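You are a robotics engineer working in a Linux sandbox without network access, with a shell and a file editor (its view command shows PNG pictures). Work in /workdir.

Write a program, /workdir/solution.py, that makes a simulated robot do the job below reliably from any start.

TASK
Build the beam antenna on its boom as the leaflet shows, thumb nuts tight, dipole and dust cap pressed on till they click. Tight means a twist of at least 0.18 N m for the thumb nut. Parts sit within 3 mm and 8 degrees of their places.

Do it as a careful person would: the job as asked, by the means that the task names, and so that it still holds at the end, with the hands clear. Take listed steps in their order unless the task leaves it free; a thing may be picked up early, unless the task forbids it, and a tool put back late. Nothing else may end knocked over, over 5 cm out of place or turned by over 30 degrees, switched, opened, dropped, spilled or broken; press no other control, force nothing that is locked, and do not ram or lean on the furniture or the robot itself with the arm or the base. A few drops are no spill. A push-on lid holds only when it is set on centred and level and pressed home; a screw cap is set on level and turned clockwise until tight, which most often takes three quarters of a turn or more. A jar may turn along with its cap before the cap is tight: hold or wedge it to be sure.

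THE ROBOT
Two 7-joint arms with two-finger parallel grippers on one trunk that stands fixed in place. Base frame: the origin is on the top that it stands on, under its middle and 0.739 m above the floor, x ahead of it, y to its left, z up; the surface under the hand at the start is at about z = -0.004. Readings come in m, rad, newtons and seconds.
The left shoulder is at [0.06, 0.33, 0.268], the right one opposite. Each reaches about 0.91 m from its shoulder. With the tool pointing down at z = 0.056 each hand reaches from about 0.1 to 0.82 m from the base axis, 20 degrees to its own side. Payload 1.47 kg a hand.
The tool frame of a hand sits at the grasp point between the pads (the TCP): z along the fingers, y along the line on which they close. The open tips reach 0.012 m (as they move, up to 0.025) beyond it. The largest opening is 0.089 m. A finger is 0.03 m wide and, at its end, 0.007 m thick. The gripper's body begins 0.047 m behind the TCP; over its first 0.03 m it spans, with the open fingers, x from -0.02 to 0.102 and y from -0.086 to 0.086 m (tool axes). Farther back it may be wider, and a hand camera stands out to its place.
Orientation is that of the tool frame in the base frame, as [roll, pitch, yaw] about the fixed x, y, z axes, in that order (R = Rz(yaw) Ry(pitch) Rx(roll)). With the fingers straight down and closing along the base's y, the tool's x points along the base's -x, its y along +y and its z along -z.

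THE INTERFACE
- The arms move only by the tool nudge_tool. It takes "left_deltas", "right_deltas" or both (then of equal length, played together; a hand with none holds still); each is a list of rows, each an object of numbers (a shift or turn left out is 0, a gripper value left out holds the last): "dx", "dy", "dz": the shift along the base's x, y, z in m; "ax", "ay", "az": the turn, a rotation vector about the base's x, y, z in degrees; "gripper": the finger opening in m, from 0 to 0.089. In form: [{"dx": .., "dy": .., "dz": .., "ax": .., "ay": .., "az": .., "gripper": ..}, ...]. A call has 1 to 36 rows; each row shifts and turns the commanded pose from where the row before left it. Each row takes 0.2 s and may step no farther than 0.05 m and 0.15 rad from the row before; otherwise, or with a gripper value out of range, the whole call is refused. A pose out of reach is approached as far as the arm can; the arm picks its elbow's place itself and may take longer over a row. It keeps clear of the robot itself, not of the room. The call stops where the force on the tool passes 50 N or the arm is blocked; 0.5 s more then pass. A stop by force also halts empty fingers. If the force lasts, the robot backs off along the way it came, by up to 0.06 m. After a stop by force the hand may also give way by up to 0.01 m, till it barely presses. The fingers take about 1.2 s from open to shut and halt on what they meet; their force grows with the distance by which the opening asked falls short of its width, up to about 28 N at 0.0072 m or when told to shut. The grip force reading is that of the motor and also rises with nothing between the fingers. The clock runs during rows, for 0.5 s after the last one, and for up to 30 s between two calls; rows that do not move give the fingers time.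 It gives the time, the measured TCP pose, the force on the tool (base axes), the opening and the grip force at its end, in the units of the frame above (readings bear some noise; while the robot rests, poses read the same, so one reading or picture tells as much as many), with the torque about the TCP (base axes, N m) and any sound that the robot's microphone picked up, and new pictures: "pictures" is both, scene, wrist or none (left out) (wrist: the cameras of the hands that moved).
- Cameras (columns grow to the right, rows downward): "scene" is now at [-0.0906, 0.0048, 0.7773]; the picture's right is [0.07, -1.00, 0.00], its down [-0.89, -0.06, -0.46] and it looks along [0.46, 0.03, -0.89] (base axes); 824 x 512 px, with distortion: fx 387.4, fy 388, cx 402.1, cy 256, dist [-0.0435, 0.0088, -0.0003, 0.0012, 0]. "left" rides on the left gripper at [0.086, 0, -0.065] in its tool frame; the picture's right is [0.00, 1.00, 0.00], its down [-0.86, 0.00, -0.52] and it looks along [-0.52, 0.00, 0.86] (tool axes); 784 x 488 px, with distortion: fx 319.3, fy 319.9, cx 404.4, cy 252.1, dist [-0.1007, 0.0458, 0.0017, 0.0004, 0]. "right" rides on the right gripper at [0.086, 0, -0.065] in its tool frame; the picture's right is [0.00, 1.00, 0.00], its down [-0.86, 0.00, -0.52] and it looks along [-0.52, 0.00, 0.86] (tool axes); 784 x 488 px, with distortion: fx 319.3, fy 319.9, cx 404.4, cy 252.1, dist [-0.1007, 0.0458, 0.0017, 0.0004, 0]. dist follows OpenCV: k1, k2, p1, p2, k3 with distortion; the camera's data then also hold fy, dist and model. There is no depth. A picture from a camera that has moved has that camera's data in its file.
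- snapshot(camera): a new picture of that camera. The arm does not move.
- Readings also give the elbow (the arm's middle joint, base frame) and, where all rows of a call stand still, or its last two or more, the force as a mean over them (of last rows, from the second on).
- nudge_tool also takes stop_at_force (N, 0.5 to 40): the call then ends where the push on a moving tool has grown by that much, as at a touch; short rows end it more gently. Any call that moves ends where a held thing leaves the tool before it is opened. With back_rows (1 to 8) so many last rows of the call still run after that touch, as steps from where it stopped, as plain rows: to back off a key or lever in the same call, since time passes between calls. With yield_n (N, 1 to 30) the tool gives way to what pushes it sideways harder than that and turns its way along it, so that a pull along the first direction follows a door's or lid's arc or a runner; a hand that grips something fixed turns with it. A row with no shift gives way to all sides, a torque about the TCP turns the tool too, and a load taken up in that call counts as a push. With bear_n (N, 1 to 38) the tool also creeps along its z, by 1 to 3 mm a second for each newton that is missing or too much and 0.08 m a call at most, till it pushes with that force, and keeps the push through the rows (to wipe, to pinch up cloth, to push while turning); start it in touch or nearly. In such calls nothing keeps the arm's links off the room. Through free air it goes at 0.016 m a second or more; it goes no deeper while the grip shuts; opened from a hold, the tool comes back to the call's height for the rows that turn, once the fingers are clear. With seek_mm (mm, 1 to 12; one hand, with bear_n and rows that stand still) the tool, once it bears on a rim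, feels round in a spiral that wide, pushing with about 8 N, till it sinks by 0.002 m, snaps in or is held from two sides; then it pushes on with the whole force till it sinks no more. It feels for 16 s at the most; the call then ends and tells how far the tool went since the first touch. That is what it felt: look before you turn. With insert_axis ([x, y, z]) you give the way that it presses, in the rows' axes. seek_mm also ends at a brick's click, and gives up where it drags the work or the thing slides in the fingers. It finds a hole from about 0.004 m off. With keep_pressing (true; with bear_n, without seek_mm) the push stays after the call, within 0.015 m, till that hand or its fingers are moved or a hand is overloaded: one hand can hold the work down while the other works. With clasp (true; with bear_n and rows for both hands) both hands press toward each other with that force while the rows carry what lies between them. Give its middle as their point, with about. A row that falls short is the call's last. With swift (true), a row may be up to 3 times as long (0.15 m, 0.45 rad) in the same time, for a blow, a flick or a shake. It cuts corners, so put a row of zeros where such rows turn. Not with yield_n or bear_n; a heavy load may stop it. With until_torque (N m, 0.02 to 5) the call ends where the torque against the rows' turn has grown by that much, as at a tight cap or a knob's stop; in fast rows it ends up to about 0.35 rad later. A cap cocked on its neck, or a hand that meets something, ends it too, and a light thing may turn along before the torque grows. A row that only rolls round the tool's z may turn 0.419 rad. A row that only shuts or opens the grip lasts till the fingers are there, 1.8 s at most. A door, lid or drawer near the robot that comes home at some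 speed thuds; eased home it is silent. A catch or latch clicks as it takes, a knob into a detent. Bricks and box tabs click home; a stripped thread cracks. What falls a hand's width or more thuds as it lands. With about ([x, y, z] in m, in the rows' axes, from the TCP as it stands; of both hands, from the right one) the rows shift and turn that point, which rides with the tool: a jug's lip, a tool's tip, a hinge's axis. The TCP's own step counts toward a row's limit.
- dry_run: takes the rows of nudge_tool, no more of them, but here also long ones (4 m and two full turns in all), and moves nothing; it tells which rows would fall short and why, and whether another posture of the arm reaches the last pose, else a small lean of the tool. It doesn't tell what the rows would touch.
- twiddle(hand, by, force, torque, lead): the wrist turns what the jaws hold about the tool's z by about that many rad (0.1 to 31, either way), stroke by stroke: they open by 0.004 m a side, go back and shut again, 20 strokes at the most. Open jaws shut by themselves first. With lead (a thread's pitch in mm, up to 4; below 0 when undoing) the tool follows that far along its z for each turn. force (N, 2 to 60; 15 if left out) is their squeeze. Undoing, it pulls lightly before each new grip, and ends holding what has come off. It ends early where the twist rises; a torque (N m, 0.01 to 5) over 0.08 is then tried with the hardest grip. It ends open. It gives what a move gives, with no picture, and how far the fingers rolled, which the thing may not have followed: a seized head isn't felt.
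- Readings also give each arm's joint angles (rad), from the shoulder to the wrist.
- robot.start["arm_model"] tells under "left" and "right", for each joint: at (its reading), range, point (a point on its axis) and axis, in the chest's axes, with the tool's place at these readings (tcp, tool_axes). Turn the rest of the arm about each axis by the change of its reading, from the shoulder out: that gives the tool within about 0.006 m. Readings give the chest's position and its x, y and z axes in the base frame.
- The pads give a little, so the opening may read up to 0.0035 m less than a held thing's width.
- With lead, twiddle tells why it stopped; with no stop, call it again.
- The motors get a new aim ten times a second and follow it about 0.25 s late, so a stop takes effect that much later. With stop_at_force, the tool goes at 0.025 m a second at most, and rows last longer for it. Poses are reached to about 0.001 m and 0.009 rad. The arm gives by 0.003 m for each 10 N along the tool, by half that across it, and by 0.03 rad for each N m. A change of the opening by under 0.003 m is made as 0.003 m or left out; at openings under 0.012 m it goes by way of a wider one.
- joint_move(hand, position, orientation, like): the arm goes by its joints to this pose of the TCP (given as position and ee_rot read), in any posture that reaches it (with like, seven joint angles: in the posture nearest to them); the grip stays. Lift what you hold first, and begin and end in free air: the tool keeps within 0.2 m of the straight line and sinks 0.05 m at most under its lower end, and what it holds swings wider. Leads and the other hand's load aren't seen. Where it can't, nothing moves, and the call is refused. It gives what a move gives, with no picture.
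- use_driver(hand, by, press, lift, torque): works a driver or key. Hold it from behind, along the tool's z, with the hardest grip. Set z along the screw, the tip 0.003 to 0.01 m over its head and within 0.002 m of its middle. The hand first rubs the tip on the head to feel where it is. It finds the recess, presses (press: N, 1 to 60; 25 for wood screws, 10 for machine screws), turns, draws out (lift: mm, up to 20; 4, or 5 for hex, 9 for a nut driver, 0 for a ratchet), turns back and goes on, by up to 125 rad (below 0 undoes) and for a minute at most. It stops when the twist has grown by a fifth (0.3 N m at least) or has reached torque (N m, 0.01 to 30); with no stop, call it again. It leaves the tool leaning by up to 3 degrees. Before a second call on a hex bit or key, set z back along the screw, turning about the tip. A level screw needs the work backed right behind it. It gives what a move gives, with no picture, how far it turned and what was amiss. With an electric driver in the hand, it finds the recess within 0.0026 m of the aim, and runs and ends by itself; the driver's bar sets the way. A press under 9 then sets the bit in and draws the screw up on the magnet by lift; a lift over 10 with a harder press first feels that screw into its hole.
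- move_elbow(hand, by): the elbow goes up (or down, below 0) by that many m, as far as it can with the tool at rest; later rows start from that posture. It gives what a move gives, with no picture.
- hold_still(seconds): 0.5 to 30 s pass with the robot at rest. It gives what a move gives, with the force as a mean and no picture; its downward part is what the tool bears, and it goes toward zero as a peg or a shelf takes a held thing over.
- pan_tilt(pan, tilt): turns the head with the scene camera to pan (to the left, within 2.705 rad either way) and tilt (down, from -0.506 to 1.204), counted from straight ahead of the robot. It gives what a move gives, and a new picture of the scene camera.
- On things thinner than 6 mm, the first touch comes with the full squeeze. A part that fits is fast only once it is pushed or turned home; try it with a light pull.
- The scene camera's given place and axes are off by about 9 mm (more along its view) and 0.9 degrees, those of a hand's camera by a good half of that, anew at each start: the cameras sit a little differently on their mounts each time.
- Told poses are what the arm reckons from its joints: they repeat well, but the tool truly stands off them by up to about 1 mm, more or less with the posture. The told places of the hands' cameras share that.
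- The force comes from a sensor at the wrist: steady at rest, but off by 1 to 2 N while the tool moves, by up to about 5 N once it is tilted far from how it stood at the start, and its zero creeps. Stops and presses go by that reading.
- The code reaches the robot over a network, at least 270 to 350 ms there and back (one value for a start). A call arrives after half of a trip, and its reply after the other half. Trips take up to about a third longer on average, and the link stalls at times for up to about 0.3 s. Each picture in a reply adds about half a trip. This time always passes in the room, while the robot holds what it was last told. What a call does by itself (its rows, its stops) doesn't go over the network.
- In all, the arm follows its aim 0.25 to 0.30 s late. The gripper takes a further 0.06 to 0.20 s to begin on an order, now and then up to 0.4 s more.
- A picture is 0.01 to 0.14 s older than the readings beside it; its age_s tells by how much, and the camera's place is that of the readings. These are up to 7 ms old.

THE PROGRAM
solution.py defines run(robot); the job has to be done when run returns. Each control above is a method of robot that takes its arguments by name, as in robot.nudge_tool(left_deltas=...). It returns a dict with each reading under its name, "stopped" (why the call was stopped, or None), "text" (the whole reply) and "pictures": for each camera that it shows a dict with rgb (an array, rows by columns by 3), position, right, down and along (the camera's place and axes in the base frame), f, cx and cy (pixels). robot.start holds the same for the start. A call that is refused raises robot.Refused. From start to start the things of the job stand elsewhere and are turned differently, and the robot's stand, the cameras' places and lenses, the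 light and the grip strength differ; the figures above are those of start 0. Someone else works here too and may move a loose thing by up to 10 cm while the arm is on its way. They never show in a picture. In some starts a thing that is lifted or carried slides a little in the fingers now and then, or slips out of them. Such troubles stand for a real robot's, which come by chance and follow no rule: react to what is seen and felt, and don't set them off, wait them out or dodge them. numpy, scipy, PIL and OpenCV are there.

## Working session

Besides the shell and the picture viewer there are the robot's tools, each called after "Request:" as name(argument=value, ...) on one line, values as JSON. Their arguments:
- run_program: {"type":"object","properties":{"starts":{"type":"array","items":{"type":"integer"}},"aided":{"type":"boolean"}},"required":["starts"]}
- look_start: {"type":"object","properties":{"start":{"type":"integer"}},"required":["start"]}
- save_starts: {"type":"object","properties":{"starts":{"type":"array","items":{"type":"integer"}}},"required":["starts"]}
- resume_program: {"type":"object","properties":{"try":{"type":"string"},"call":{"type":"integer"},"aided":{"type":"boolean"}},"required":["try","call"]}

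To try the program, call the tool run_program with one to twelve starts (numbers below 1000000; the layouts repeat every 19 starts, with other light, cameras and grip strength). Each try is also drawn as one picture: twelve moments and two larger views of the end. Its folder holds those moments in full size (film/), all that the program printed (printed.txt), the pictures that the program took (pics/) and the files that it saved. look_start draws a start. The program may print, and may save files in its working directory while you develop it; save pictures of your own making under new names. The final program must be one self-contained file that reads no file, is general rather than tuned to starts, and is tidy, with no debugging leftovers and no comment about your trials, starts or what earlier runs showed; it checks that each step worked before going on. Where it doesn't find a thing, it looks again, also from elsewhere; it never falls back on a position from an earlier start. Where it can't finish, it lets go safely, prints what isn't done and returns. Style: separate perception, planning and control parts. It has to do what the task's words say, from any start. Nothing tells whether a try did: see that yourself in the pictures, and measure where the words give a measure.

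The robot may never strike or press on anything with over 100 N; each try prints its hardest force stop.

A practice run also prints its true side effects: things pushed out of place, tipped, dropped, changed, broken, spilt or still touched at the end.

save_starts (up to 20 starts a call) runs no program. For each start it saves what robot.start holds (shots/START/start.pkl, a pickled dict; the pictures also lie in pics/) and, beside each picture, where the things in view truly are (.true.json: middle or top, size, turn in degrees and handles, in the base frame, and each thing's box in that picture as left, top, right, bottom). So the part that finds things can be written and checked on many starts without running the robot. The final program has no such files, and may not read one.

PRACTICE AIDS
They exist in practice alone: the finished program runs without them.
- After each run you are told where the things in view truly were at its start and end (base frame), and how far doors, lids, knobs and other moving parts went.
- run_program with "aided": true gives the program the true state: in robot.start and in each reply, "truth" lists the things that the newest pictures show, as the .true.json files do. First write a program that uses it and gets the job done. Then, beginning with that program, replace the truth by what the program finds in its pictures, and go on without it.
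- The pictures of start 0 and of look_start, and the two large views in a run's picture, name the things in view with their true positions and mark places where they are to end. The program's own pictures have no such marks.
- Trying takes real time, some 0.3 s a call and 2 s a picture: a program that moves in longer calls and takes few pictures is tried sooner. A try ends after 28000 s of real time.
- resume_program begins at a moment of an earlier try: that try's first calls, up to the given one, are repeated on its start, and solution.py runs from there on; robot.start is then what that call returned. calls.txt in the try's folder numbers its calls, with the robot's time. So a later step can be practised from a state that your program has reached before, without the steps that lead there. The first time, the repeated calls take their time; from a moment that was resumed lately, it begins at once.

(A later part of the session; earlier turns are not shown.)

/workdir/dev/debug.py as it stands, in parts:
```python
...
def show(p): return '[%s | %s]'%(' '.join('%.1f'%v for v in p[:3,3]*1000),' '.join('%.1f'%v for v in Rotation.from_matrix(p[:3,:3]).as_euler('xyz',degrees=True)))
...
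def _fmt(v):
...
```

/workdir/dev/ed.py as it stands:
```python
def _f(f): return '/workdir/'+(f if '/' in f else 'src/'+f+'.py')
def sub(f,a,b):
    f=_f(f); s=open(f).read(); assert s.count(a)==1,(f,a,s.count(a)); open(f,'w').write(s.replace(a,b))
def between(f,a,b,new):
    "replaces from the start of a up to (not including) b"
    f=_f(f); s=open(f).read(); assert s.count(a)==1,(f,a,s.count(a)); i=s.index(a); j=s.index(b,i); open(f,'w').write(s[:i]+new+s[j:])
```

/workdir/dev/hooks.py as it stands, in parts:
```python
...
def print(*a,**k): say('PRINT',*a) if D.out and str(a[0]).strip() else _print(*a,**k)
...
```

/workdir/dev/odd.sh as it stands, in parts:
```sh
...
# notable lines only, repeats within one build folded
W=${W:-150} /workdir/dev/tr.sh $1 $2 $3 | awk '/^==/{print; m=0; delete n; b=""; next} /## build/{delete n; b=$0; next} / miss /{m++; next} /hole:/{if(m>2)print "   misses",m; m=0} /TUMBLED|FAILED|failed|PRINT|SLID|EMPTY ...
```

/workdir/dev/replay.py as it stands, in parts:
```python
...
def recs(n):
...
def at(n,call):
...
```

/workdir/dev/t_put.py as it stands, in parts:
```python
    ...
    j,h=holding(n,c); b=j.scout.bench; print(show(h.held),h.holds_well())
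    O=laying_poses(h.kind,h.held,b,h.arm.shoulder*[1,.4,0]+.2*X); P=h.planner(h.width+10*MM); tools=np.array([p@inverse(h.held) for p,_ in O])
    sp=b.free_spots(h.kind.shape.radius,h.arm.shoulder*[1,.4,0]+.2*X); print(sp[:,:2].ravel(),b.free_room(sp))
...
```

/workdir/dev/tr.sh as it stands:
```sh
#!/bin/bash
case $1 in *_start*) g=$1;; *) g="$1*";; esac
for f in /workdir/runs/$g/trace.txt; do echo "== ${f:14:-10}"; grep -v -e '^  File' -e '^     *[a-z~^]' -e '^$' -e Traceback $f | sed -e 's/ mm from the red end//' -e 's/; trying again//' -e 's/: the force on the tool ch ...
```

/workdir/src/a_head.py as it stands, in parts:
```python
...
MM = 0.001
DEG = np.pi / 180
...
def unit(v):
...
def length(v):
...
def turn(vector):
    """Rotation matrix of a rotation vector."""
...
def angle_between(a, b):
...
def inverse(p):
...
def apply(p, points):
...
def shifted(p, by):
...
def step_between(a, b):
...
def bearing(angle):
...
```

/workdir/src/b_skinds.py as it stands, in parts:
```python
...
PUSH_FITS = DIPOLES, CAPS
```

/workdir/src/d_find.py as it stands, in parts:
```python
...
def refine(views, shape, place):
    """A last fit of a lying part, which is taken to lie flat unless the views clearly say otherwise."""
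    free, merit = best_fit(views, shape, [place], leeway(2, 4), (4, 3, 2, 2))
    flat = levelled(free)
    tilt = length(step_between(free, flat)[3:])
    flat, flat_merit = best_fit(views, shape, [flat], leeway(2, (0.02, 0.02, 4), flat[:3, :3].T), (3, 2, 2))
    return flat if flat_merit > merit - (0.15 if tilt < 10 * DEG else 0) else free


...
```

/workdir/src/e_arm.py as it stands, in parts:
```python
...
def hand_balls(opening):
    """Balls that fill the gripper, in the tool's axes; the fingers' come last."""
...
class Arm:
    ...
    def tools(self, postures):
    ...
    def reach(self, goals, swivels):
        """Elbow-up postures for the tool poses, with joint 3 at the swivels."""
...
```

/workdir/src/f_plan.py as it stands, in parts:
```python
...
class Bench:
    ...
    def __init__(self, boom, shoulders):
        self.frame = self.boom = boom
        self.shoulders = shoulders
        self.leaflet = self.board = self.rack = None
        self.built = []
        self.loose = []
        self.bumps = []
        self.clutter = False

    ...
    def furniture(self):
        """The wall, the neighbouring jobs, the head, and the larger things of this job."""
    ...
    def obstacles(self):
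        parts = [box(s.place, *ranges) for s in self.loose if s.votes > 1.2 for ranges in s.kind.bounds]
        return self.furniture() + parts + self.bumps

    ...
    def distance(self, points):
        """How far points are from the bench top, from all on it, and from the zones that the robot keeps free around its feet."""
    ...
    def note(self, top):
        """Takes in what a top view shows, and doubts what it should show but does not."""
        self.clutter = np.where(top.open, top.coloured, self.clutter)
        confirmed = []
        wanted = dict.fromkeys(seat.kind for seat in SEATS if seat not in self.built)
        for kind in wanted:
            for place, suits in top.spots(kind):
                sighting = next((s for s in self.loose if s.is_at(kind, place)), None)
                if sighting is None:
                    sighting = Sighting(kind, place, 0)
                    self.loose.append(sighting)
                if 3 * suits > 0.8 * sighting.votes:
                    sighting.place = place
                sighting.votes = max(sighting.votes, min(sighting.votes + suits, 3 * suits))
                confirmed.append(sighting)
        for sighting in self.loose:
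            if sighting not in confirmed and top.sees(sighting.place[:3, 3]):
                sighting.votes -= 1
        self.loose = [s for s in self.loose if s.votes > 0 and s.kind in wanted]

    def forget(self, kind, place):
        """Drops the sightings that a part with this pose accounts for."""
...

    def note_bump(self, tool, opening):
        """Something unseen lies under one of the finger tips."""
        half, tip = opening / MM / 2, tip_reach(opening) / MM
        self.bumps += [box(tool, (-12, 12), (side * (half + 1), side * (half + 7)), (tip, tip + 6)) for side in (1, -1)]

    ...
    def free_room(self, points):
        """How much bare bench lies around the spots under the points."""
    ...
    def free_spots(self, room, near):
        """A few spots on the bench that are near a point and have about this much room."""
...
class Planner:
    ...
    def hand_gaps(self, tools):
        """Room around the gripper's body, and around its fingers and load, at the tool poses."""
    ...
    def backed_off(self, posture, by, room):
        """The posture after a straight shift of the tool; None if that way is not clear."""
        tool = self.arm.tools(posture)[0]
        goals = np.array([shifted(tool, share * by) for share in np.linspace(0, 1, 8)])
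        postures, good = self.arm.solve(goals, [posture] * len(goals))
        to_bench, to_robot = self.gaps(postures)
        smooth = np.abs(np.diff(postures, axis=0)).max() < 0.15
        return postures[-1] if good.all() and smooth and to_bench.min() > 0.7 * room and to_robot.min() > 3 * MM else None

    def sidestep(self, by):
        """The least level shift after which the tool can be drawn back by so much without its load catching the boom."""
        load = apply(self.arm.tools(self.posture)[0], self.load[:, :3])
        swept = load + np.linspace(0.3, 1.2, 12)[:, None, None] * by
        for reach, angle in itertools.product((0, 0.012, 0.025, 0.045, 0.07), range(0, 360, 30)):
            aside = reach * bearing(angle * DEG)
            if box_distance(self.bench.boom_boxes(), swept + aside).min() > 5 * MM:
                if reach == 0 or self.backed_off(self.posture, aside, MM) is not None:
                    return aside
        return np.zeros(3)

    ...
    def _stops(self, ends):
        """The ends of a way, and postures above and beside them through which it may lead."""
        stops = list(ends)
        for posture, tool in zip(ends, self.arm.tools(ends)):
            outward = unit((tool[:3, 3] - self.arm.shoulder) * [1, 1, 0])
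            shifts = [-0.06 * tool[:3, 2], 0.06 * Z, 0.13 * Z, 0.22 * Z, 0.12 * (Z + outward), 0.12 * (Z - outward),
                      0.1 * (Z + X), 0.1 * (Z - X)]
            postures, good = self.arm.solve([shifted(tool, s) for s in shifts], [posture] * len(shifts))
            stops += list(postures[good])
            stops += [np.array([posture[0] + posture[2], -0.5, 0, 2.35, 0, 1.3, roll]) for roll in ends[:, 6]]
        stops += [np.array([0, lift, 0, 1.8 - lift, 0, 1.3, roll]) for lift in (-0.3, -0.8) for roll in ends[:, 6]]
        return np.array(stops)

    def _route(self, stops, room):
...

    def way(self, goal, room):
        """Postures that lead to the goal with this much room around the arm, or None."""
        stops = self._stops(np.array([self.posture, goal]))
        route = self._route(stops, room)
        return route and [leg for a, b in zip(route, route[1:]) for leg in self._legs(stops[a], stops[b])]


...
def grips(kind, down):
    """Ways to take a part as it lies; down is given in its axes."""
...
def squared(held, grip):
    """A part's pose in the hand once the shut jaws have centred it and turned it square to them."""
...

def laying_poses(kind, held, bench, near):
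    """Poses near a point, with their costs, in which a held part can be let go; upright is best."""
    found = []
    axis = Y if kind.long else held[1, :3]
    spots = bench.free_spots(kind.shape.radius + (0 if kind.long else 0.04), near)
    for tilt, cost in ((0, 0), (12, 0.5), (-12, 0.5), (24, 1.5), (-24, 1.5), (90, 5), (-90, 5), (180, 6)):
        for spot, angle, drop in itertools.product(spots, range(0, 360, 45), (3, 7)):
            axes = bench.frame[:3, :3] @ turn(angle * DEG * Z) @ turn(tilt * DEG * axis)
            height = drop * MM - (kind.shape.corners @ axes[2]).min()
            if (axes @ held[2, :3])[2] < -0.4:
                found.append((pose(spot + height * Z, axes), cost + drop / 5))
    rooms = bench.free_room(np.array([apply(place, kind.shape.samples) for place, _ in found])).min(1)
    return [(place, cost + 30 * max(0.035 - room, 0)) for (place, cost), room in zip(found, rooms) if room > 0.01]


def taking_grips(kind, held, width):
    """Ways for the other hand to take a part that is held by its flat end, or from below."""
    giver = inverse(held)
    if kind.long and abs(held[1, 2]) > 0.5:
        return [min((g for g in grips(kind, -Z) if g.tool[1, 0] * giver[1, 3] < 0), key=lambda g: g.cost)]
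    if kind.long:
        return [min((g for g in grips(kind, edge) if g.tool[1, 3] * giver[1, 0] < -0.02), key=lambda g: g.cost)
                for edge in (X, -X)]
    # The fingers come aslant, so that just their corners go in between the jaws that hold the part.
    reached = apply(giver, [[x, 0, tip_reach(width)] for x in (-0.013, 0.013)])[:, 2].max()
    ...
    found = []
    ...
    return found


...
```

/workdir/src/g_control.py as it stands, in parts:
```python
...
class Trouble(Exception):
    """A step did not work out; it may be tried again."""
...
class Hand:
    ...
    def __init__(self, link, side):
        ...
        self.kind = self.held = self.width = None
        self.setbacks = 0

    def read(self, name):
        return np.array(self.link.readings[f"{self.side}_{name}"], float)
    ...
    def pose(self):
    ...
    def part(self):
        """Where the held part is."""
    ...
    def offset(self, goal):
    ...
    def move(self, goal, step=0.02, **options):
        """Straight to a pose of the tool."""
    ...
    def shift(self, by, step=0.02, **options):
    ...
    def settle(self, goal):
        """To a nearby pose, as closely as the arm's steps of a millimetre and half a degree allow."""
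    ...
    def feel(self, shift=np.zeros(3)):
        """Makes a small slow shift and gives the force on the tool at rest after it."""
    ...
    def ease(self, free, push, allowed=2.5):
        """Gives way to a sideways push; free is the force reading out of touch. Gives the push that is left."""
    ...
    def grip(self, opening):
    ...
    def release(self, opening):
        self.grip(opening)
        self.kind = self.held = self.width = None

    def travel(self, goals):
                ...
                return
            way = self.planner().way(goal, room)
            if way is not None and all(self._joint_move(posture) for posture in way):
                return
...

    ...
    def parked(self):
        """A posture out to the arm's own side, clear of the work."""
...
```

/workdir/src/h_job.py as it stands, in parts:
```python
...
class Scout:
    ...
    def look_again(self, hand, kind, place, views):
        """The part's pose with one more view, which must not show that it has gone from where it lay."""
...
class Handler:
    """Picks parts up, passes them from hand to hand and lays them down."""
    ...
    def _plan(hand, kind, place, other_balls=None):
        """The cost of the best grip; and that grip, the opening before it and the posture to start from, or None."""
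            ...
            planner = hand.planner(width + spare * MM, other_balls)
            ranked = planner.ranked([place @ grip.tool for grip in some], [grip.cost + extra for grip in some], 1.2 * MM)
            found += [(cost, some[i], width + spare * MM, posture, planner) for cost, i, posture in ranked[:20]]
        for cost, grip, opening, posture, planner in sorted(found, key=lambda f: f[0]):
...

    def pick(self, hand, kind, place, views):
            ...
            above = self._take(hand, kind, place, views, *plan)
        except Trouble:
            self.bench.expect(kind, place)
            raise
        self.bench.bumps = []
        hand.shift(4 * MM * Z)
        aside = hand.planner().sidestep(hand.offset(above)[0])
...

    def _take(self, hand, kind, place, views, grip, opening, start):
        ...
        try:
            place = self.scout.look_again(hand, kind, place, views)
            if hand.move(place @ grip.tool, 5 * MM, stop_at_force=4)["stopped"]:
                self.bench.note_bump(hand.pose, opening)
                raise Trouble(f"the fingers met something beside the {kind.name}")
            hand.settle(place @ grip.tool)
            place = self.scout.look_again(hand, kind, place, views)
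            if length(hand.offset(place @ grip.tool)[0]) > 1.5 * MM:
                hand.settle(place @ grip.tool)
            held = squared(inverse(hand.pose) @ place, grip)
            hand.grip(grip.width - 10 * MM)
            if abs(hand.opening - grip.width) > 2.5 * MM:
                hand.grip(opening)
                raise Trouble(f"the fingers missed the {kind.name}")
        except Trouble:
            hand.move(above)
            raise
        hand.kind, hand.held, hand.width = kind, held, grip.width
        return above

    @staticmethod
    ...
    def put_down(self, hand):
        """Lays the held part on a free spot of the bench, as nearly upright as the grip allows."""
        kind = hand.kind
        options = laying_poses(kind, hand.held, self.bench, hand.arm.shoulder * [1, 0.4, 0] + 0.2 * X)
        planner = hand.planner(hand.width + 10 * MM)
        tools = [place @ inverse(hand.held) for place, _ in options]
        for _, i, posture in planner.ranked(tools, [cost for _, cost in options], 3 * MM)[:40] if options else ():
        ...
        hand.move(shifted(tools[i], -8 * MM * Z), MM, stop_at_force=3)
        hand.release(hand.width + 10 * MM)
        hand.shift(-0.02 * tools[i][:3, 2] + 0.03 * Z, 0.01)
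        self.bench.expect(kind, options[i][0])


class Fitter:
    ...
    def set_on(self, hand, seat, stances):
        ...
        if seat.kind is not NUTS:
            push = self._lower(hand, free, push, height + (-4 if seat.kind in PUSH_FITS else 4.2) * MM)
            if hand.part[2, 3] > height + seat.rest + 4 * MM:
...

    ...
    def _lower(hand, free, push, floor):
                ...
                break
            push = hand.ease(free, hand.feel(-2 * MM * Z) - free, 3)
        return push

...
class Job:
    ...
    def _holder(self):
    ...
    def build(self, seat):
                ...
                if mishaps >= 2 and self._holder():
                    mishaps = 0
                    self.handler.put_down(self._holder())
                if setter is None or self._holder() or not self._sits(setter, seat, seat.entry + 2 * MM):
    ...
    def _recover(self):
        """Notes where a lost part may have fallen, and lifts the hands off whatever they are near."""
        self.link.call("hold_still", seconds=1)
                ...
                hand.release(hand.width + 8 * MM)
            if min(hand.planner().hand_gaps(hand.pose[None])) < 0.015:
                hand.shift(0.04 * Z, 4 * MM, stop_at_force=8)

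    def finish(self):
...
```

```bash
cd /workdir/dev && cat > /tmp/e1.py <<'EOF'
import sys; sys.path.insert(0,'/workdir/dev')
from ed import *
between('f_plan','def laying_poses(','def taking_grips(','''def laying_poses(kind, held, opening, bench, near):
    """Poses near a point, with their costs, in which a held part can be let go; upright and with no drop is best."""
    found = []
    axis = Y if kind.long else held[1, :3]
    balls = hand_balls(opening)
    middles = apply(inverse(held), balls[:, :3])
    spots = bench.free_spots(kind.shape.radius + (0 if kind.long else 0.04), near)
    for tilt, cost in ((0, 0), (12, 0.5), (-12, 0.5), (24, 1.5), (-24, 1.5), (90, 5), (-90, 5), (180, 6)):
        tilted = turn(tilt * DEG * axis)
        under = -(kind.shape.corners @ tilted[2]).min()
        drop = max(0, (balls[:, 3] - middles @ tilted[2]).max() - under)
        if tilted[2] @ held[2, :3] < -0.4 and drop < 0.015:
            found += [(pose(spot + (under + drop + 4 * MM) * Z, bench.frame[:3, :3] @ turn(angle * DEG * Z) @ tilted),
                       cost + drop / (5 * MM)) for spot in spots for angle in range(0, 360, 45)]
    rooms = [bench.free_room(np.array([apply(place, kind.shape.samples) for place, _ in found])).min(1)] if found else [[]]
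    return [(place, cost + 30 * max(0.035 - room, 0)) for (place, cost), room in zip(found, *rooms) if room > 0.01]


''')
sub('f_plan','        self.bumps = []\n        self.clutter','        self.failed_grips = []\n        self.clutter')
sub('f_plan','return self.furniture() + parts + self.bumps','return self.furniture() + parts')
between('f_plan','    def note_bump(','        for sighting in self.loose:\n            if length(sighting.place[:3, 3] - place','''    def distrust(self, tool):
        """An extra cost for a tool pose that is like one at which a grip has failed."""
        cost = 0
        for failed in self.failed_grips:
            change = inverse(failed) @ tool
            turns = np.arccos(np.clip([abs(change[1, 1]), change[2, 2]], -1, 1))
            cost += 5 * np.exp(-length(np.r_[change[:3, 3] / (7 * MM), turns / (25 * DEG)]) ** 2)
        return cost

    def doubt_around(self, place):
''')
# retreat and trail
sub('f_plan','''    def sidestep(self, by):''','''    def retreat(self):
        """A short shift, upward if that may be, which gives the hand more room; none where it has enough."""
        tool = self.arm.tools(self.posture)[0]
        ways = [Z, -tool[:3, 2]] + [bearing(a * DEG) + rise * Z for rise in (1, 0.1) for a in range(0, 360, 45)]
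        for way in 0.04 * unit(ways):
            body, fingers = self.hand_gaps(np.array([shifted(tool, share * way) for share in np.linspace(0, 1, 9)]))
            gaps = np.minimum(body, fingers)
            if gaps[0] < 0.015 and gaps[-1] > gaps[0] + 2 * MM and body.min() > min(body[0] - MM, 2 * MM):
                return way
        return np.zeros(3)

    def sidestep(self, by):''')
sub('f_plan','''                      0.1 * (Z + X), 0.1 * (Z - X)]''','''                      0.1 * (Z + X), 0.1 * (Z - X), 0.1 * (Z + Y), 0.1 * (Z - Y)]''')
sub('f_plan','''    def way(self, goal, room):
        """Postures that lead to the goal with this much room around the arm, or None."""
        stops = self._stops(np.array([self.posture, goal]))''','''    def way(self, goal, room, trail):
        """Postures that lead to the goal with this much room around the arm, maybe back along a trail; or None."""
        stops = np.array(self._stops(np.array([self.posture, goal])) + trail)''')
sub('f_plan','        return np.array(stops)\n','        return stops\n')
sub('g_control','        self.setbacks = 0\n','        self.setbacks = 0\n        self.trail = []\n')
sub('g_control','way(goal, room)','way(goal, room, self.trail)')
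sub('g_control','''        tool = self.arm.tools(posture)[0]
        try:''','''        tool = self.arm.tools(posture)[0]
        self.trail = self.trail[-4:] + [self.posture, posture]
        try:''')
sub('g_control','''        self.grip(opening)
        self.kind = ''','''        if self.grip(opening)["stopped"]:
            self.grip(opening)
        self.kind = ''')
sub('h_job','''            ranked = planner.ranked([place @ grip.tool for grip in some], [grip.cost + extra for grip in some], 1.2 * MM)
''','''            costs = [grip.cost + extra + hand.bench.distrust(place @ grip.tool) for grip in some]
            ranked = planner.ranked([place @ grip.tool for grip in some], costs, 1.2 * MM)
''')
sub('h_job','        self.bench.bumps = []\n','        self.bench.failed_grips = []\n')
between('h_job','''        try:
            place = self.scout.look_again(hand, kind, place, views)
            if hand.move(''','''        except Trouble:
            hand.move(above)''','''        try:
            place = self.scout.look_again(hand, kind, place, views)
            self.bench.failed_grips.append(place @ grip.tool)
            if hand.move(place @ grip.tool, 5 * MM, stop_at_force=4)["stopped"]:
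                raise Trouble(f"the hand met something beside the {kind.name}")
            hand.settle(place @ grip.tool)
            if length(hand.offset(place @ grip.tool)[0]) > 3 * MM:
                raise Trouble(f"the hand does not get to the {kind.name}")
            place = self.scout.look_again(hand, kind, place, views)
            if length(hand.offset(place @ grip.tool)[0]) > 1.5 * MM:
                hand.settle(place @ grip.tool)
            held = squared(inverse(hand.pose) @ place, grip)
            hand.grip(grip.width - 10 * MM)
            if abs(hand.opening - grip.width) > 2.5 * MM:
                hand.grip(opening)
                raise Trouble(f"the fingers missed the {kind.name}")
''')
sub('h_job','''        self.bench.failed_grips = []
        hand.shift(4 * MM * Z)''','''        hand.shift(4 * MM * Z)''')
sub('h_job','''        hand.kind, hand.held, hand.width = kind, held, grip.width
''','''        hand.kind, hand.held, hand.width = kind, held, grip.width
        self.bench.failed_grips = []
''')
sub('h_job','''        kind = hand.kind
        options = laying_poses(kind, hand.held, self.bench, hand.arm.shoulder * [1, 0.4, 0] + 0.2 * X)
        planner = hand.planner(hand.width + 10 * MM)
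''','''        kind, opening = hand.kind, hand.width + 10 * MM
        options = laying_poses(kind, hand.held, opening, self.bench, hand.arm.shoulder * [1, 0.4, 0] + 0.2 * X)
        planner = hand.planner(opening)
''')
sub('h_job','''        hand.release(hand.width + 10 * MM)
''','''        hand.release(opening)
''')
sub('h_job','''                    mishaps = 0
                    self.handler.put_down(self._holder())''','''                    setter, mishaps = None, 0
                    self.handler.put_down(self._holder())''')
sub('h_job','''            if min(hand.planner().hand_gaps(hand.pose[None])) < 0.015:
                hand.shift(0.04 * Z, 4 * MM, stop_at_force=8)
''','''            hand.shift(hand.planner().retreat(), 4 * MM, stop_at_force=8)
''')
sub('h_job','and lifts the hands off whatever they are near','and takes the hands off whatever they are near')
sub('d_find','''    tilt = length(step_between(free, flat)[3:])
''','''    slight = (length(step_between(free, flat)[3:]) < 10 * DEG
              or length(apply(free, shape.corners) - apply(flat, shape.corners)).max() < 3 * MM)
''')
sub('d_find','(0.15 if tilt < 10 * DEG else 0)','(0.15 if slight else 0)')
sub('h_job','(-4 if seat.kind in PUSH_FITS else 4.2) * MM','(-4 if seat.kind in PUSH_FITS else 4.8) * MM')
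sub('h_job','''            push = hand.ease(free, hand.feel(-2 * MM * Z) - free, 3)
''','''            step = MM if hand.part[2, 3] < floor + MM else 2 * MM
            push = hand.ease(free, hand.feel(-step * Z) - free, 3)
''')
EOF
python /tmp/e1.py; cat lib.py | head -60; cat debug.py
```

```text
import os
os.environ['OMP_NUM_THREADS']=os.environ['OPENBLAS_NUM_THREADS']='1'
import pickle,sys,glob,json,time
for f in sorted(glob.glob('/workdir/src/*.py')): exec(compile(open(f).read(),f,'exec'))
np.set_printoptions(precision=2, suppress=True, linewidth=170)
def truth(s):
    th={}
    for c in ('scene','left','right'):
        for x in json.load(open(f'/workdir/shots/{s}/pics/000_{c}.true.json'))['things']: th[(x['name'],tuple(x['centre']))]=x
    return list(th.values())
def start(s): return pickle.load(open(f'/workdir/shots/{s}/start.pkl','rb'))
def show(p): return '[%s | %s]'%(' '.join('%.1f'%v for v in p[:3,3]*1000),' '.join('%.1f'%v for v in Rotation.from_matrix(p[:3,:3]).as_euler('xyz',degrees=True)))
def draw(v,S,place,sc=3,half=70,c=None,gamma=1,more=()):
    c=v.project(place[:3,3]) if c is None else np.array(c)
    hx,hy=(half,half) if np.isscalar(half) else half
    M=np.array([[sc,0,sc*(hx-c[0])],[0,sc,sc*(hy-c[1])]],float)
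    src=(255*(v.rgb/255)**gamma).astype(np.uint8); src[...,2][v.blocked>0]=np.minimum(255,src[...,2][v.blocked>0].astype(int)+50)
    im=cv2.warpAffine(src,M,(int(2*hx*sc),int(2*hy*sc)),flags=cv2.INTER_CUBIC)
    for S,place in [(S,place),*more]:
        if S is None: continue
        e=Edges(v,S,place,3)
        for p,m,s in zip(e.pixels,e.miss,e.strength):
            cv2.circle(im,tuple(np.round(M@np.r_[p,1]).astype(int)),1,(0,255,0) if s>0.5 and abs(m)<1 else (255,0,0),-1)
    return im
def save(rows,name='v'):
    R=[]
    for r in rows:
        h=max(i.shape[0] for i in r); R.append(np.hstack([np.pad(i,((0,h-i.shape[0]+2),(0,2),(0,0))) for i in r]))
    w=max(i.shape[1] for i in R)
    cv2.imwrite(f'/workdir/pics/{name}.png',np.vstack([np.pad(i,((0,0),(0,w-i.shape[1]),(0,0))) for i in R])[...,::-1])
def grid(ims,n): return [ims[i:i+n] for i in range(0,len(ims),n)]
if os.path.exists('/workdir/pics/v.png') and not os.environ.get('KEEP'): os.remove('/workdir/pics/v.png')


# ---- debug ----
import os, pickle, time, traceback, functools
cv2.setNumThreads(1)
np.set_printoptions(precision=2, suppress=True, linewidth=170)
def show(p): return '[%s | %s]'%(' '.join('%.1f'%v for v in p[:3,3]*1000),' '.join('%.1f'%v for v in Rotation.from_matrix(p[:3,:3]).as_euler('xyz',degrees=True)))
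class D: log=None; n=0; t=0; truth=[]; out=None; job=None; calls=[]
def say(*a):
    line='%3d %4.0f '%(D.n,D.t)+' '.join(str(x) for x in a)
    if D.out: D.out.write(line+'\n'); D.out.flush()
    else: _print(line)
def _slim(r):
    r=dict(r); r['pictures']={c:{k:v for k,v in p.items() if k!='rgb'} for c,p in (r.get('pictures') or {}).items()}; return r
def _fmt(v):
    if isinstance(v,np.ndarray) and v.shape==(4,4): return show(v)
    if isinstance(v,(float,np.floating)): return '%.4g'%v
    if isinstance(v,(Kind,Seat)): return v.name[:18]
    if isinstance(v,Hand): return v.side
    if isinstance(v,Grip): return 'grip(w%.0f lean%.0f c%.1f)'%(v.width/MM,angle_between(v.tool[:3,2],-Z)/DEG,v.cost)
    if isinstance(v,tuple): return ' '.join(_fmt(x) for x in v)
    if isinstance(v,(bool,np.bool_,str,int)): return str(v)
    return ''
_call=Link.call
def _logged(self,name,**a):
    try: r=_call(self,name,**a)
    except Trouble as e:
        D.n+=1
        if D.log: pickle.dump((name,a,str(e)),D.log); D.log.flush()
        say('REFUSED',str(e)[:200]); raise
    D.n+=1; D.t=r.get('time_s',D.t)
    if r.get('truth'): D.truth=r['truth']
    if D.log: pickle.dump((name,a,_slim(r)),D.log); D.log.flush()
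    extra=[l for l in r['text'].split('\n') if l and not l.startswith(('left','right','time_s','chest','head','Picture','picture'))]
    if name in('nudge_tool','twiddle','joint_move','hold_still') and (r.get('stopped') or name=='twiddle' or 'bear_n' in a or r.get('heard')):
        h=a.get('hand') or ('left' if 'left_deltas' in a else 'right')
        say('   >',name,{k:v for k,v in a.items() if 'deltas' not in k and k not in('position','like','orientation','hand','insert_axis')},'z%.1f'%(r[h+'_position'][2]*1000),'F',r[h+'_force'],' | '.join(extra)[:260])
    return r
Link.call=_logged
def trace(owner,name,before=False):
    f=getattr(owner,name,None) if owner else globals().get(name)
    if f is None: return
    @functools.wraps(f)
    def g(*a,**k):
        if before: say('##',name,_fmt(a))
        try: r=f(*a,**k)
        except Trouble as e: say('!!',name,_fmt(a),'TROUBLE',e); raise
        if not before: say(name,_fmt(a),'->',_fmt(r))
        return r
    if owner: setattr(owner,name,g)
    else: globals()[name]=g
def true_near(kind,p):
    T=[x for x in D.truth if x['name'].endswith(kind.name)]
    if not T: return ''
    x=min(T,key=lambda x:length(np.array(x['centre'])-p[:3,3]))
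    return 'err %s yaw %s tilt %s'%(((p[:3,3]-x['centre'])*1000).round(1),x.get('yaw'),x.get('tilt'))
exec(HOOKS)
_run=run
def run(robot):
    if type(robot).__name__ not in ('Replay','Sim'):
        D.log=open('log.pkl','wb'); D.out=open('trace.txt','w'); pickle.dump(('start',{},_slim(robot.start)),D.log)
    D.truth=robot.start.get('truth',[])
    t=time.process_time()
    try: (globals().get('experiment') or _run)(robot)
    except Exception: say(traceback.format_exc())
    say('END cpu %.0f'%(time.process_time()-t))
    if D.log: print(' '*3000)
```

```bash
cd /workdir && cat truths.txt | cut -c1-260 | head -80
```

```text
--- 0
   antenna boom [0.313, 0.019, 0.044] [0.387, 0.12, 0.096] -82.0 0 [-0.004, 0.092]
   antenna leaflet [0.563, 0.069, 0.129] [0.42, 0.193, 0.265] -83.0 0 
   blue element [0.298, 0.393, 0.018] [0.012, 0.146, 0.008] -75.0 0 
   dust cap [0.334, -0.464, 0.003]  -11.0 0 
   element saddle [0.216, 0.057, 0.007]  132.0 0 
   element saddle [0.383, -0.179, 0.008]  66.0 90 
   element saddle [0.246, -0.425, 0.007]  -128.0 0 
   element saddle [0.226, -0.348, 0.007]  -26.0 0 
   gold element [0.289, 0.429, 0.018] [0.012, 0.16, 0.008] -75.0 0 
   green element [0.318, 0.319, 0.018] [0.012, 0.153, 0.008] -75.0 0 
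   loop dipole [0.329, 0.274, 0.026] [0.03, 0.172, 0.039] -75.0 0 
   red element [0.308, 0.356, 0.018] [0.012, 0.186, 0.008] -75.0 0 
   thumb nut [0.133, -0.145, 0.003]  118.0 0 
   thumb nut [0.17, -0.26, 0.003]  101.0 0 
   thumb nut [0.576, -0.236, 0.003]  118.0 0 
   thumb nut [0.511, -0.2, 0.003]  178.0 0 
--- 1
   antenna boom [0.365, 0.017, 0.045] [0.387, 0.12, 0.096] -88.0 0 [-0.003, 0.093]
   antenna leaflet [0.618, 0.041, 0.129] [0.42, 0.193, 0.265] -87.0 0 
   blue element [0.375, 0.413, 0.019] [0.012, 0.146, 0.008] -91.0 0 
   dust cap [0.461, -0.365, 0.012]  28.0 0 
   element saddle [0.28, -0.227, 0.011]  -28.0 18 
   element saddle [0.63, -0.357, 0.007]  110.0 0 
   element saddle [0.485, -0.023, 0.007]  -92.0 0 
   element saddle [0.463, -0.467, 0.007]  30.0 0 
   gold element [0.375, 0.451, 0.019] [0.012, 0.16, 0.008] -91.0 0 
   green element [0.373, 0.337, 0.019] [0.012, 0.153, 0.008] -91.0 0 
   loop dipole [0.324, 0.276, 0.018] [0.03, 0.172, 0.039] -126.0 90 
   red element [0.374, 0.375, 0.019] [0.012, 0.186, 0.008] -91.0 0 
   thumb nut [0.319, -0.276, 0.012]  -176.0 0 
   thumb nut [0.33, -0.336, 0.012]  -116.0 0 
   thumb nut [0.201, -0.379, 0.004]  117.0 0 
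   thumb nut [0.504, -0.309, 0.005]  -12.0 16 
--- 2
   antenna boom [0.345, 0.134, 0.039] [0.387, 0.12, 0.096] -94.0 0 [-0.009, 0.087]
   antenna leaflet [0.583, 0.13, 0.123] [0.42, 0.193, 0.265] -94.0 0 
   blue element [0.489, 0.53, 0.013] [0.012, 0.146, 0.008] -83.0 0 
   dust cap [0.175, -0.126, -0.002]  -124.0 0 
   element saddle [0.604, -0.207, 0.001]  28.0 0 
   element saddle [0.434, 0.028, 0.001]  93.0 0 
   element saddle [0.281, -0.107, 0.009]  -34.0 0 
   element saddle [0.519, -0.151, 0.001]  -20.0 0 
   gold element [0.484, 0.568, 0.013] [0.012, 0.16, 0.008] -83.0 0 
   green element [0.498, 0.455, 0.013] [0.012, 0.153, 0.008] -83.0 0 
   loop dipole [0.504, 0.409, 0.021] [0.03, 0.172, 0.039] -83.0 0 
   red element [0.494, 0.492, 0.013] [0.012, 0.186, 0.008] -83.0 0 
   thumb nut [0.196, 0.038, -0.002]  -91.0 0 
   thumb nut [0.265, -0.297, -0.001]  -161.0 16 
   thumb nut [0.385, -0.15, 0.006]  68.0 0 
   thumb nut [0.115, -0.261, -0.002]  -2.0 0 
--- 3
   antenna boom [0.29, 0.058, 0.042] [0.387, 0.12, 0.096] -87.0 0 [-0.006, 0.09]
   antenna leaflet [0.527, 0.075, 0.127] [0.42, 0.193, 0.265] -89.0 0 
   blue element [0.211, 0.43, 0.016] [0.012, 0.146, 0.008] -60.0 0 
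   dust cap [0.333, -0.264, 0.01]  -49.0 0 
   element saddle [0.398, -0.296, 0.013]  21.0 0 
   element saddle [0.304, -0.18, 0.013]  142.0 0 
   element saddle [0.375, -0.4, 0.005]  -33.0 0 
   element saddle [0.39, -0.023, 0.005]  -163.0 0 
   gold element [0.192, 0.463, 0.016] [0.012, 0.16, 0.008] -60.0 0 
   green element [0.248, 0.364, 0.016] [0.012, 0.153, 0.008] -60.0 0 
   loop dipole [0.375, 0.383, 0.01] [0.03, 0.172, 0.039] 32.0 90 
   red element [0.23, 0.397, 0.016] [0.012, 0.186, 0.008] -60.0 0 
   thumb nut [0.475, -0.212, 0.001]  -26.0 0 
   thumb nut [0.4, -0.174, 0.009]  72.0 0 
   thumb nut [0.356, -0.218, 0.009]  176.0 0 
   thumb nut [0.265, -0.435, 0.001]  -94.0 0 
--- 4
   antenna boom [0.375, 0.024, 0.047] [0.387, 0.12, 0.096] -81.0 0 [-0.001, 0.095]
   antenna leaflet [0.583, 0.081, 0.132] [0.42, 0.193, 0.265] -77.0 0 
   blue element [0.267, 0.377, 0.021] [0.012, 0.146, 0.008] -52.0 0 
   dust cap [0.443, -0.301, 0.015]  82.0 0 
   element saddle [0.247, -0.347, 0.01]  56.0 0 
   element saddle [0.579, -0.42, 0.01]  -136.0 0 
   element saddle [0.492, -0.307, 0.018]  -161.0 0 
   element saddle [0.188, -0.189, 0.01]  -23.0 0 
   gold element [0.244, 0.406, 0.021] [0.012, 0.16, 0.008] -52.0 0 
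   green element [0.314, 0.317, 0.021] [0.012, 0.153, 0.008] -52.0 0 
   loop dipole [0.322, 0.235, 0.02] [0.03, 0.172, 0.039] -24.0 90 
```

```bash
cd /workdir/dev && cat > /tmp/e2.py <<'EOF'
import sys; sys.path.insert(0,'/workdir/dev')
from ed import *
between('f_plan','    rooms = [bench.free_room(np.array([apply(place, kind.shape.samples)','def taking_grips(','''    rooms = bench.free_room(np.array([apply(place, kind.shape.samples) for place, _ in found])).min(1) if found else []
    return [(place, cost + 30 * max(0.035 - room, 0)) for (place, cost), room in zip(found, rooms) if room > 0.01]


''')
sub('dev/t_put.py','laying_poses(h.kind,h.held,b,','laying_poses(h.kind,h.held,h.width+.01,b,')
EOF
python /tmp/e2.py; python t_put.py; cat > t_re.py <<'EOF'
from replay import *
from t_cap import explain
def last_ident(n,call):
    return [r for r in recs(n) if r[1]=='identify' and r[0]<=call][-1]
def plans(j,kind,place):
    j.scout.bench.failed_grips=[]
    j.scout.bench.forget(kind,place)
    for h in j.hands:
        h.setbacks=0
        c,p=Handler._plan(h,kind,place,h.other.balls(h.other.parked()))
        print('  ',h.side,'%.1f'%c,p and (lib._fmt(p[0]),'slant %.0f'%(angle_between((place@p[0].tool)[:3,2],-Z)/DEG),'x',(place@p[0].tool)[:3,0].round(2),p[1],p[2].round(1)))
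if __name__=='__main__':
  for n,c in (('022_start42',778),('022_start45',961),('022_start50',729)):
    j=at(n,c); r=last_ident(n,c); print(n,r[0],r[2].name,show(r[5])); plans(j,r[2],r[5])
EOF
python t_re.py; W=170 ./tr.sh 022_start43 | head -40
```

```text
[6.3 0.0 21.8 | -135.1 0.0 90.0] False
[0.34 0.17 0.33 0.21 0.38 0.13 0.33 0.25 0.35 0.05 0.42 0.17 0.41 0.21] [0.08 0.09 0.08 0.11 0.07 0.1  0.14]
270 [6.23 6.21 6.2  3.96 3.96 3.94 3.94 3.94 3.93 3.93 3.93 3.93 3.92 3.92]
152 [(np.float64(2.2), True), (np.float64(2.2), True), (np.float64(2.2), True), (np.float64(2.2), True), (np.float64(2.2), True), (np.float64(2.2), True), (np.float64(2.2), True), (np.float64(2.2), True), (np.float64(2.2), True), (np.float64(2.2), True)]
[5.7 -0.1 18.0 | -164.9 0.0 89.9] True
[ 0.23  0.06  0.23  0.02  0.19  0.02  0.24 -0.02  0.16 -0.02  0.27  0.06  0.16 -0.06] [0.09 0.08 0.12 0.08 0.09 0.07 0.09]
240 [4.07 4.06 4.06 4.06 4.06 4.05 4.05 4.05 4.04 4.04 4.04 4.04]
176 [(np.float64(1.2), True), (np.float64(1.2), True), (np.float64(1.2), True), (np.float64(1.2), True), (np.float64(1.2), True), (np.float64(1.2), True), (np.float64(1.2), True), (np.float64(1.2), True), (np.float64(1.2), True), (np.float64(1.2), True)]
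022_start42 778 dipole [322.9 234.5 20.7 | 105.2 90.0 14.4]
   left inf None
   right inf None
022_start45 961 dust cap [109.9 -262.6 6.9 | 0.0 0.0 172.8]
   left 5.5 ('grip(w21 lean60 c4.3)', 'slant 60', 'x', array([-0.3 , -0.4 ,  0.87]), 0.037000000000000005, array([ 1.2,  0.5,  0. ,  2.2,  1.8,  0.9, -2.6]))
   right 5.9 ('grip(w21 lean60 c4.3)', 'slant 60', 'x', array([-0.3 , -0.4 ,  0.87]), 0.037000000000000005, array([ 2. ,  0.5, -1. ,  2.5,  0.3,  1.5,  2.8]))
022_start50 729 dust cap [347.5 -95.3 6.0 | 180.0 0.0 -175.7]
   left inf None
   right inf None
== 022_start43
 16 25 calibrate [-0.9 0.1 -2.6 | -0.2 -0.3 0.4] [362.1 -27.4 -6.3 | 0.0 -0.0 -98.8] 0.88
 44 70 calibrate [0.6 -0.8 -5.0 | -0.1 -0.7 0.3] [360.3 -26.6 -6.6 | -0.1 -0.0 -98.8] 0.89
 57 90 ## build saddle 31
 66 104 identify saddle [279.1 -304.5 12.4 | 0.0 0.0 46.6] 0.78 err [0.1 0.5 0.4] yaw -133.0 tilt 0
 66 104 take right grip(w24 lean0 c0.5) slant 0 spare 16
 81 129 inspect [-0.1 -0.1 0. ] sup 0.78 open 24.2 err [-0.7 0.3 0.8] yaw -133.0 tilt 0
 87 140 inspect [-0. -0. 0.] sup 0.82 open 24.2 err [-2.5 0.5 0. ] yaw -99.0 tilt 0
 94 150 hole: part [-0.1 -0.9 20.2] seen [ 0.1 -0.8 -0. ] cam [-0. -1. -0.] F [-0.1 0.1 0.1]
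103 163 on_seat -0.1 err [-0.7 0.5 -0.2] yaw -98.0 tilt 0
103 163 ## build saddle 186
111 177 identify saddle [396.0 -561.9 3.6 | -0.0 -0.0 -16.2] 0.76 err [-0. 1.1 -0.4] yaw -16.0 tilt 0
111 177 take right grip(w24 lean0 c0.5) slant 0 spare 16
123 196 inspect [-0. -0. 0.] sup 0.81 open 24.2 err [ 0.2 1.2 -0.6] yaw -16.0 tilt 0
129 206 inspect [0.1 0.1 0. ] sup 0.67 open 24.2 err [-0.5 0.9 -0.5] yaw 81.0 tilt 0
136 217 hole: part [-0.3 0.6 20.5] seen [ 0.1 0.1 -0.1] cam [ 0. -1. 0.] F [ 0.2 -0. 0.1]
144 228 on_seat -0.4 err [-1.4 -0.7 -0.4] yaw 82.0 tilt 0
144 228 ## build saddle 271
151 239 identify saddle [452.2 -107.4 3.4 | 0.0 -0.0 -46.5] 0.75 err [-0.8 0.6 -0.6] yaw -47.0 tilt 0
151 239 take right grip(w24 lean0 c0.5) slant 0 spare 16
164 259 inspect [0.1 0.1 0. ] sup 0.80 open 24.2 err [-0.9 1. -0.2] yaw -47.0 tilt 0
170 268 inspect [0. 0. 0.] sup 0.81 open 24.2 err [-0.3 0.3 0.1] yaw -99.0 tilt 0
177 279 hole: part [ 0.2 -0.1 20. ] seen [-0.3 0.3 -0.1] cam [-0. 1. 0.] F [-0.1 0.1 -0.2]
185 290 on_seat -0.6 err [-1.3 -0.7 -0.4] yaw -99.0 tilt 0
185 290 ## build saddle 356
204 322 identify saddle [388.6 80.5 -26.5 | 90.0 -0.0 179.8] 0.12 err [ 2.6 -53.5 -93.5] yaw -98.0 tilt 0
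208 328 EMPTY saddle [386.3 81.4 3.4 | 0.0 -0.1 171.2]
217 348 identify saddle [598.4 -317.1 3.1 | -0.0 0.0 -34.2] 0.84 err [ 0.4 0.9 -0.9] yaw 146.0 tilt 0
217 348 take right grip(w24 lean15 c2.9) slant 15 spare 16
229 371 inspect [-0. -0. -0.] sup 0.72 open 24.2 err [-0.4 0.8 -0.4] yaw 146.0 tilt 0
231 380 PRINT the right arm has no clear way
233 389 PRINT the right arm has no clear way
233 389 ## put_down right
237 399 > {'stop_at_force': 3} z29.3 F [-0.3, 0.4, 0.8] stopped in row 7 (right hand) TOUCH
241 403 on_seat None err [-14.3 -84.7 0.2] yaw -99.0 tilt 0
241 403 ## near_seat right saddle 356 mm from
263 444 identify saddle [67.6 -3.1 -4.8 | 90.0 0.0 -168.4] 0.10 err [-156.4 -7.1 -8.8] yaw -99.0 tilt 0
267 452 identify saddle [64.5 -1.5 -10.8 | -18.7 90.0 -107.5] 0.13 err [-159.5 -5.5 -14.8] yaw -99.0 tilt 0
272 461 identify saddle [61.8 3.0 -13.5 | 90.0 -0.0 7.1] 0.11 err [-162.2 -1. -17.5] yaw -99.0 tilt 0
272 461 EMPTY saddle [223.5 4.6 6.3 | 0.1 0.0 81.2]
```

```bash
cd /workdir/dev && cat > t_re2.py <<'EOF'
from t_re import *
def best_gaps(j,hand,kind,place,spare=0.010,n=8):
    b=j.scout.bench; b.failed_grips=[]; b.forget(kind,place)
    print('in boom frame',show(inverse(b.boom)@place),[(s.kind.name,round(s.votes,1),(apply(inverse(b.boom),s.place[:3,3])/MM).round()) for s in b.loose if s.votes>1.2])
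    rows=[]
    for g in grips(kind,-place[2,:3]):
        B=hand_balls(g.width+spare); t=place@g.tool; m=apply(t,B[:,:3]); d=b.distance(m)-B[:,3]
        rows.append((d.min(),g,t,d.argmin(),B[d.argmin()],m[d.argmin()]))
    rows.sort(key=lambda r:-r[0])
    for d,g,t,k,B,m in rows[:n]:
        q,good=hand.arm.reach(np.array([t]*5),np.array([0,.5,-.5,1,-1]))
        print('%.1f'%(d/MM),lib._fmt(g),'at',(g.tool[:3,3]/MM).round(),'slant %.0f'%(angle_between(t[:3,2],-Z)/DEG),'z',(b.boom[:3,:3].T@t[:3,2]).round(2),'x',(b.boom[:3,:3].T@t[:3,0]).round(2),'ball',(B/MM).round(),'at',(apply(inverse(b.boom),m)/MM).round(),good*1)
if __name__=='__main__':
  for n,c,h in (('022_start42',778,0),('022_start50',729,1)):
    j=at(n,c); r=last_ident(n,c); print(n,r[0],r[2].name,show(r[5])); best_gaps(j,j.hands[h],r[2],r[5],n=12)
  j=at('022_start43',217); r=last_ident('022_start43',217); plans(j,r[2],r[5])
EOF
python t_re2.py
```

```text
022_start42 778 dipole [322.9 234.5 20.7 | 105.2 90.0 14.4]
in boom frame [-216.4 -19.1 21.7 | -76.2 90.0 -86.0] [('thumb nut', 1.5, array([-297., -244.,   10.])), ('dipole', 2.9, array([-290., -242.,   24.])), ('dipole', 1.2, array([-515.,   50.,   24.])), ('dust cap', 3.0, array([343.,  18.,  10.]))]
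15.0 grip(w4 lean90 c9.7) at [-26. -76.   0.] slant 15 z [ 0.04  0.25 -0.97] x [-0.16 -0.95 -0.26] ball [  0. -55. -46.   9.] at [-177. -115.   92.] [0 0 0 0 0]
14.5 grip(w4 lean90 c10.8) at [-22. -67.   0.] slant 30 z [ 0.09  0.49 -0.87] x [-0.15 -0.85 -0.5 ] ball [ 14. -14.  24.   1.] at [-214.  -87.   15.] [0 0 0 0 0]
14.5 grip(w4 lean90 c10.0) at [-22. -75.   0.] slant 30 z [ 0.09  0.49 -0.87] x [-0.15 -0.85 -0.5 ] ball [ 14. -14.  24.   1.] at [-216.  -95.   15.] [0 0 0 0 0]
13.6 grip(w4 lean90 c8.6) at [-21. -75.   0.] slant 15 z [ 0.04  0.25 -0.97] x [-0.16 -0.95 -0.26] ball [  0. -55. -46.   9.] at [-177. -114.   88.] [0 0 0 0 0]
13.2 grip(w4 lean90 c10.6) at [-22. -85.   0.] slant 30 z [ 0.09  0.49 -0.87] x [-0.15 -0.85 -0.5 ] ball [ 91.   0. -76.  20.] at [-251. -218.   64.] [0 0 0 0 0]
10.8 grip(w4 lean90 c7.9) at [-17. -74.   0.] slant 15 z [ 0.04  0.25 -0.97] x [-0.16 -0.95 -0.26] ball [ 14. -14.  24.   1.] at [-217. -101.   12.] [0 0 0 0 0]
10.7 grip(w4 lean90 c9.7) at [-18. -65.   0.] slant 30 z [ 0.09  0.49 -0.87] x [-0.15 -0.85 -0.5 ] ball [ 14. -14.  24.   1.] at [-214.  -85.   12.] [0 0 0 0 0]
10.7 grip(w4 lean90 c8.9) at [-18. -73.   0.] slant 30 z [ 0.09  0.49 -0.87] x [-0.15 -0.85 -0.5 ] ball [ 14. -14.  24.   1.] at [-215.  -93.   12.] [0 0 0 0 0]
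10.7 grip(w4 lean90 c9.5) at [-18. -83.   0.] slant 30 z [ 0.09  0.49 -0.87] x [-0.15 -0.85 -0.5 ] ball [ 14. -14.  24.   1.] at [-217. -103.   12.] [0 0 0 0 0]
7.0 grip(w4 lean90 c9.0) at [-14. -63.   0.] slant 30 z [ 0.09  0.49 -0.87] x [-0.15 -0.85 -0.5 ] ball [ 14. -14.  24.   1.] at [-214.  -83.    8.] [0 0 0 0 0]
7.0 grip(w4 lean90 c8.2) at [-14. -71.   0.] slant 30 z [ 0.09  0.49 -0.87] x [-0.15 -0.85 -0.5 ] ball [ 14. -14.  24.   1.] at [-215.  -91.    8.] [0 0 0 0 0]
7.0 grip(w4 lean90 c8.8) at [-14. -81.   0.] slant 30 z [ 0.09  0.49 -0.87] x [-0.15 -0.85 -0.5 ] ball [ 14. -14.  24.   1.] at [-217. -101.    8.] [0 0 0 0 0]
022_start50 729 dust cap [347.5 -95.3 6.0 | 180.0 0.0 -175.7]
in boom frame [122.7 -41.0 8.2 | -180.0 -0.0 -90.8] [('dipole', 2.1, array([-285., -243.,   24.])), ('dust cap', 3.0, array([488.,  54.,  10.]))]
-5.6 grip(w21 lean135 c9.0) at [ 12. -21. -14.] slant 45 z [-0.61  0.36 -0.71] x [-0.61  0.36  0.71] ball [-14.  22.  24.   1.] at [148. -31.  -5.] [1 1 1 1 0]
-5.6 grip(w21 lean135 c9.0) at [ 17. -17. -14.] slant 45 z [-0.49  0.51 -0.71] x [-0.49  0.51  0.71] ball [-14.  22.  24.   1.] at [150. -38.  -5.] [1 1 1 0 1]
-5.6 grip(w21 lean135 c9.0) at [ 23.  -6. -14.] slant 45 z [-0.17  0.69 -0.71] x [-0.17  0.69  0.71] ball [-14.  22.  24.   1.] at [148. -52.  -5.] [1 1 1 0 1]
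-5.6 grip(w21 lean135 c9.0) at [ 21. -12. -14.] slant 45 z [-0.34  0.62 -0.71] x [-0.34  0.62  0.71] ball [-14.  22.  24.   1.] at [150. -45.  -5.] [1 1 1 1 0]
-6.2 grip(w21 lean180 c7.0) at [  0.   0. -27.] slant 0 z [ 0. -0. -1.] x [-0.27 -0.96 -0.  ] ball [  0. -30. -68.  22.] at [152. -49. 103.] [1 1 1 1 1]
-6.3 grip(w21 lean180 c7.0) at [ -0.   0. -27.] slant 0 z [ 0. -0. -1.] x [-0.24  0.97 -0.  ] ball [  0.  30. -68.  22.] at [152. -34. 103.] [1 1 1 1 1]
-6.3 grip(w21 lean180 c7.0) at [  0.  -0. -27.] slant 0 z [ 0. -0. -1.] x [ 0.24 -0.97  0.  ] ball [  0. -30. -68.  22.] at [152. -34. 103.] [1 1 1 1 1]
-6.5 grip(w21 lean180 c7.0) at [  0.  -0. -27.] slant 0 z [ 0. -0. -1.] x [-0.01 -1.    0.  ] ball [  0. -30. -68.  22.] at [153. -41. 103.] [1 1 1 1 1]
-6.5 grip(w21 lean180 c7.0) at [ -0.  -0. -27.] slant 0 z [ 0. -0. -1.] x [ 0.01  1.   -0.  ] ball [  0.  30. -68.  22.] at [153. -41. 103.] [1 1 1 1 1]
-6.7 grip(w21 lean135 c7.9) at [ 11. -20. -13.] slant 45 z [-0.61  0.36 -0.71] x [-0.61  0.36  0.71] ball [-14.  22.  24.   1.] at [148. -30.  -6.] [1 1 1 1 0]
-6.7 grip(w21 lean135 c7.9) at [ 16. -16. -13.] slant 45 z [-0.49  0.51 -0.71] x [-0.49  0.51  0.71] ball [-14.  22.  24.   1.] at [150. -37.  -6.] [1 1 1 0 1]
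-6.7 grip(w21 lean135 c7.9) at [ 22.  -6. -13.] slant 45 z [-0.17  0.69 -0.71] x [-0.17  0.69  0.71] ball [-14.  22.  24.   1.] at [148. -51.  -6.] [1 1 1 0 0]
   left inf None
   right 3.6 ('grip(w24 lean30 c3.3)', 'slant 30', 'x', array([-0.49, -0.72, -0.5 ]), 0.04, array([-0.1,  0.3,  0. ,  2.2,  0.9,  0.6,  1.2]))
```

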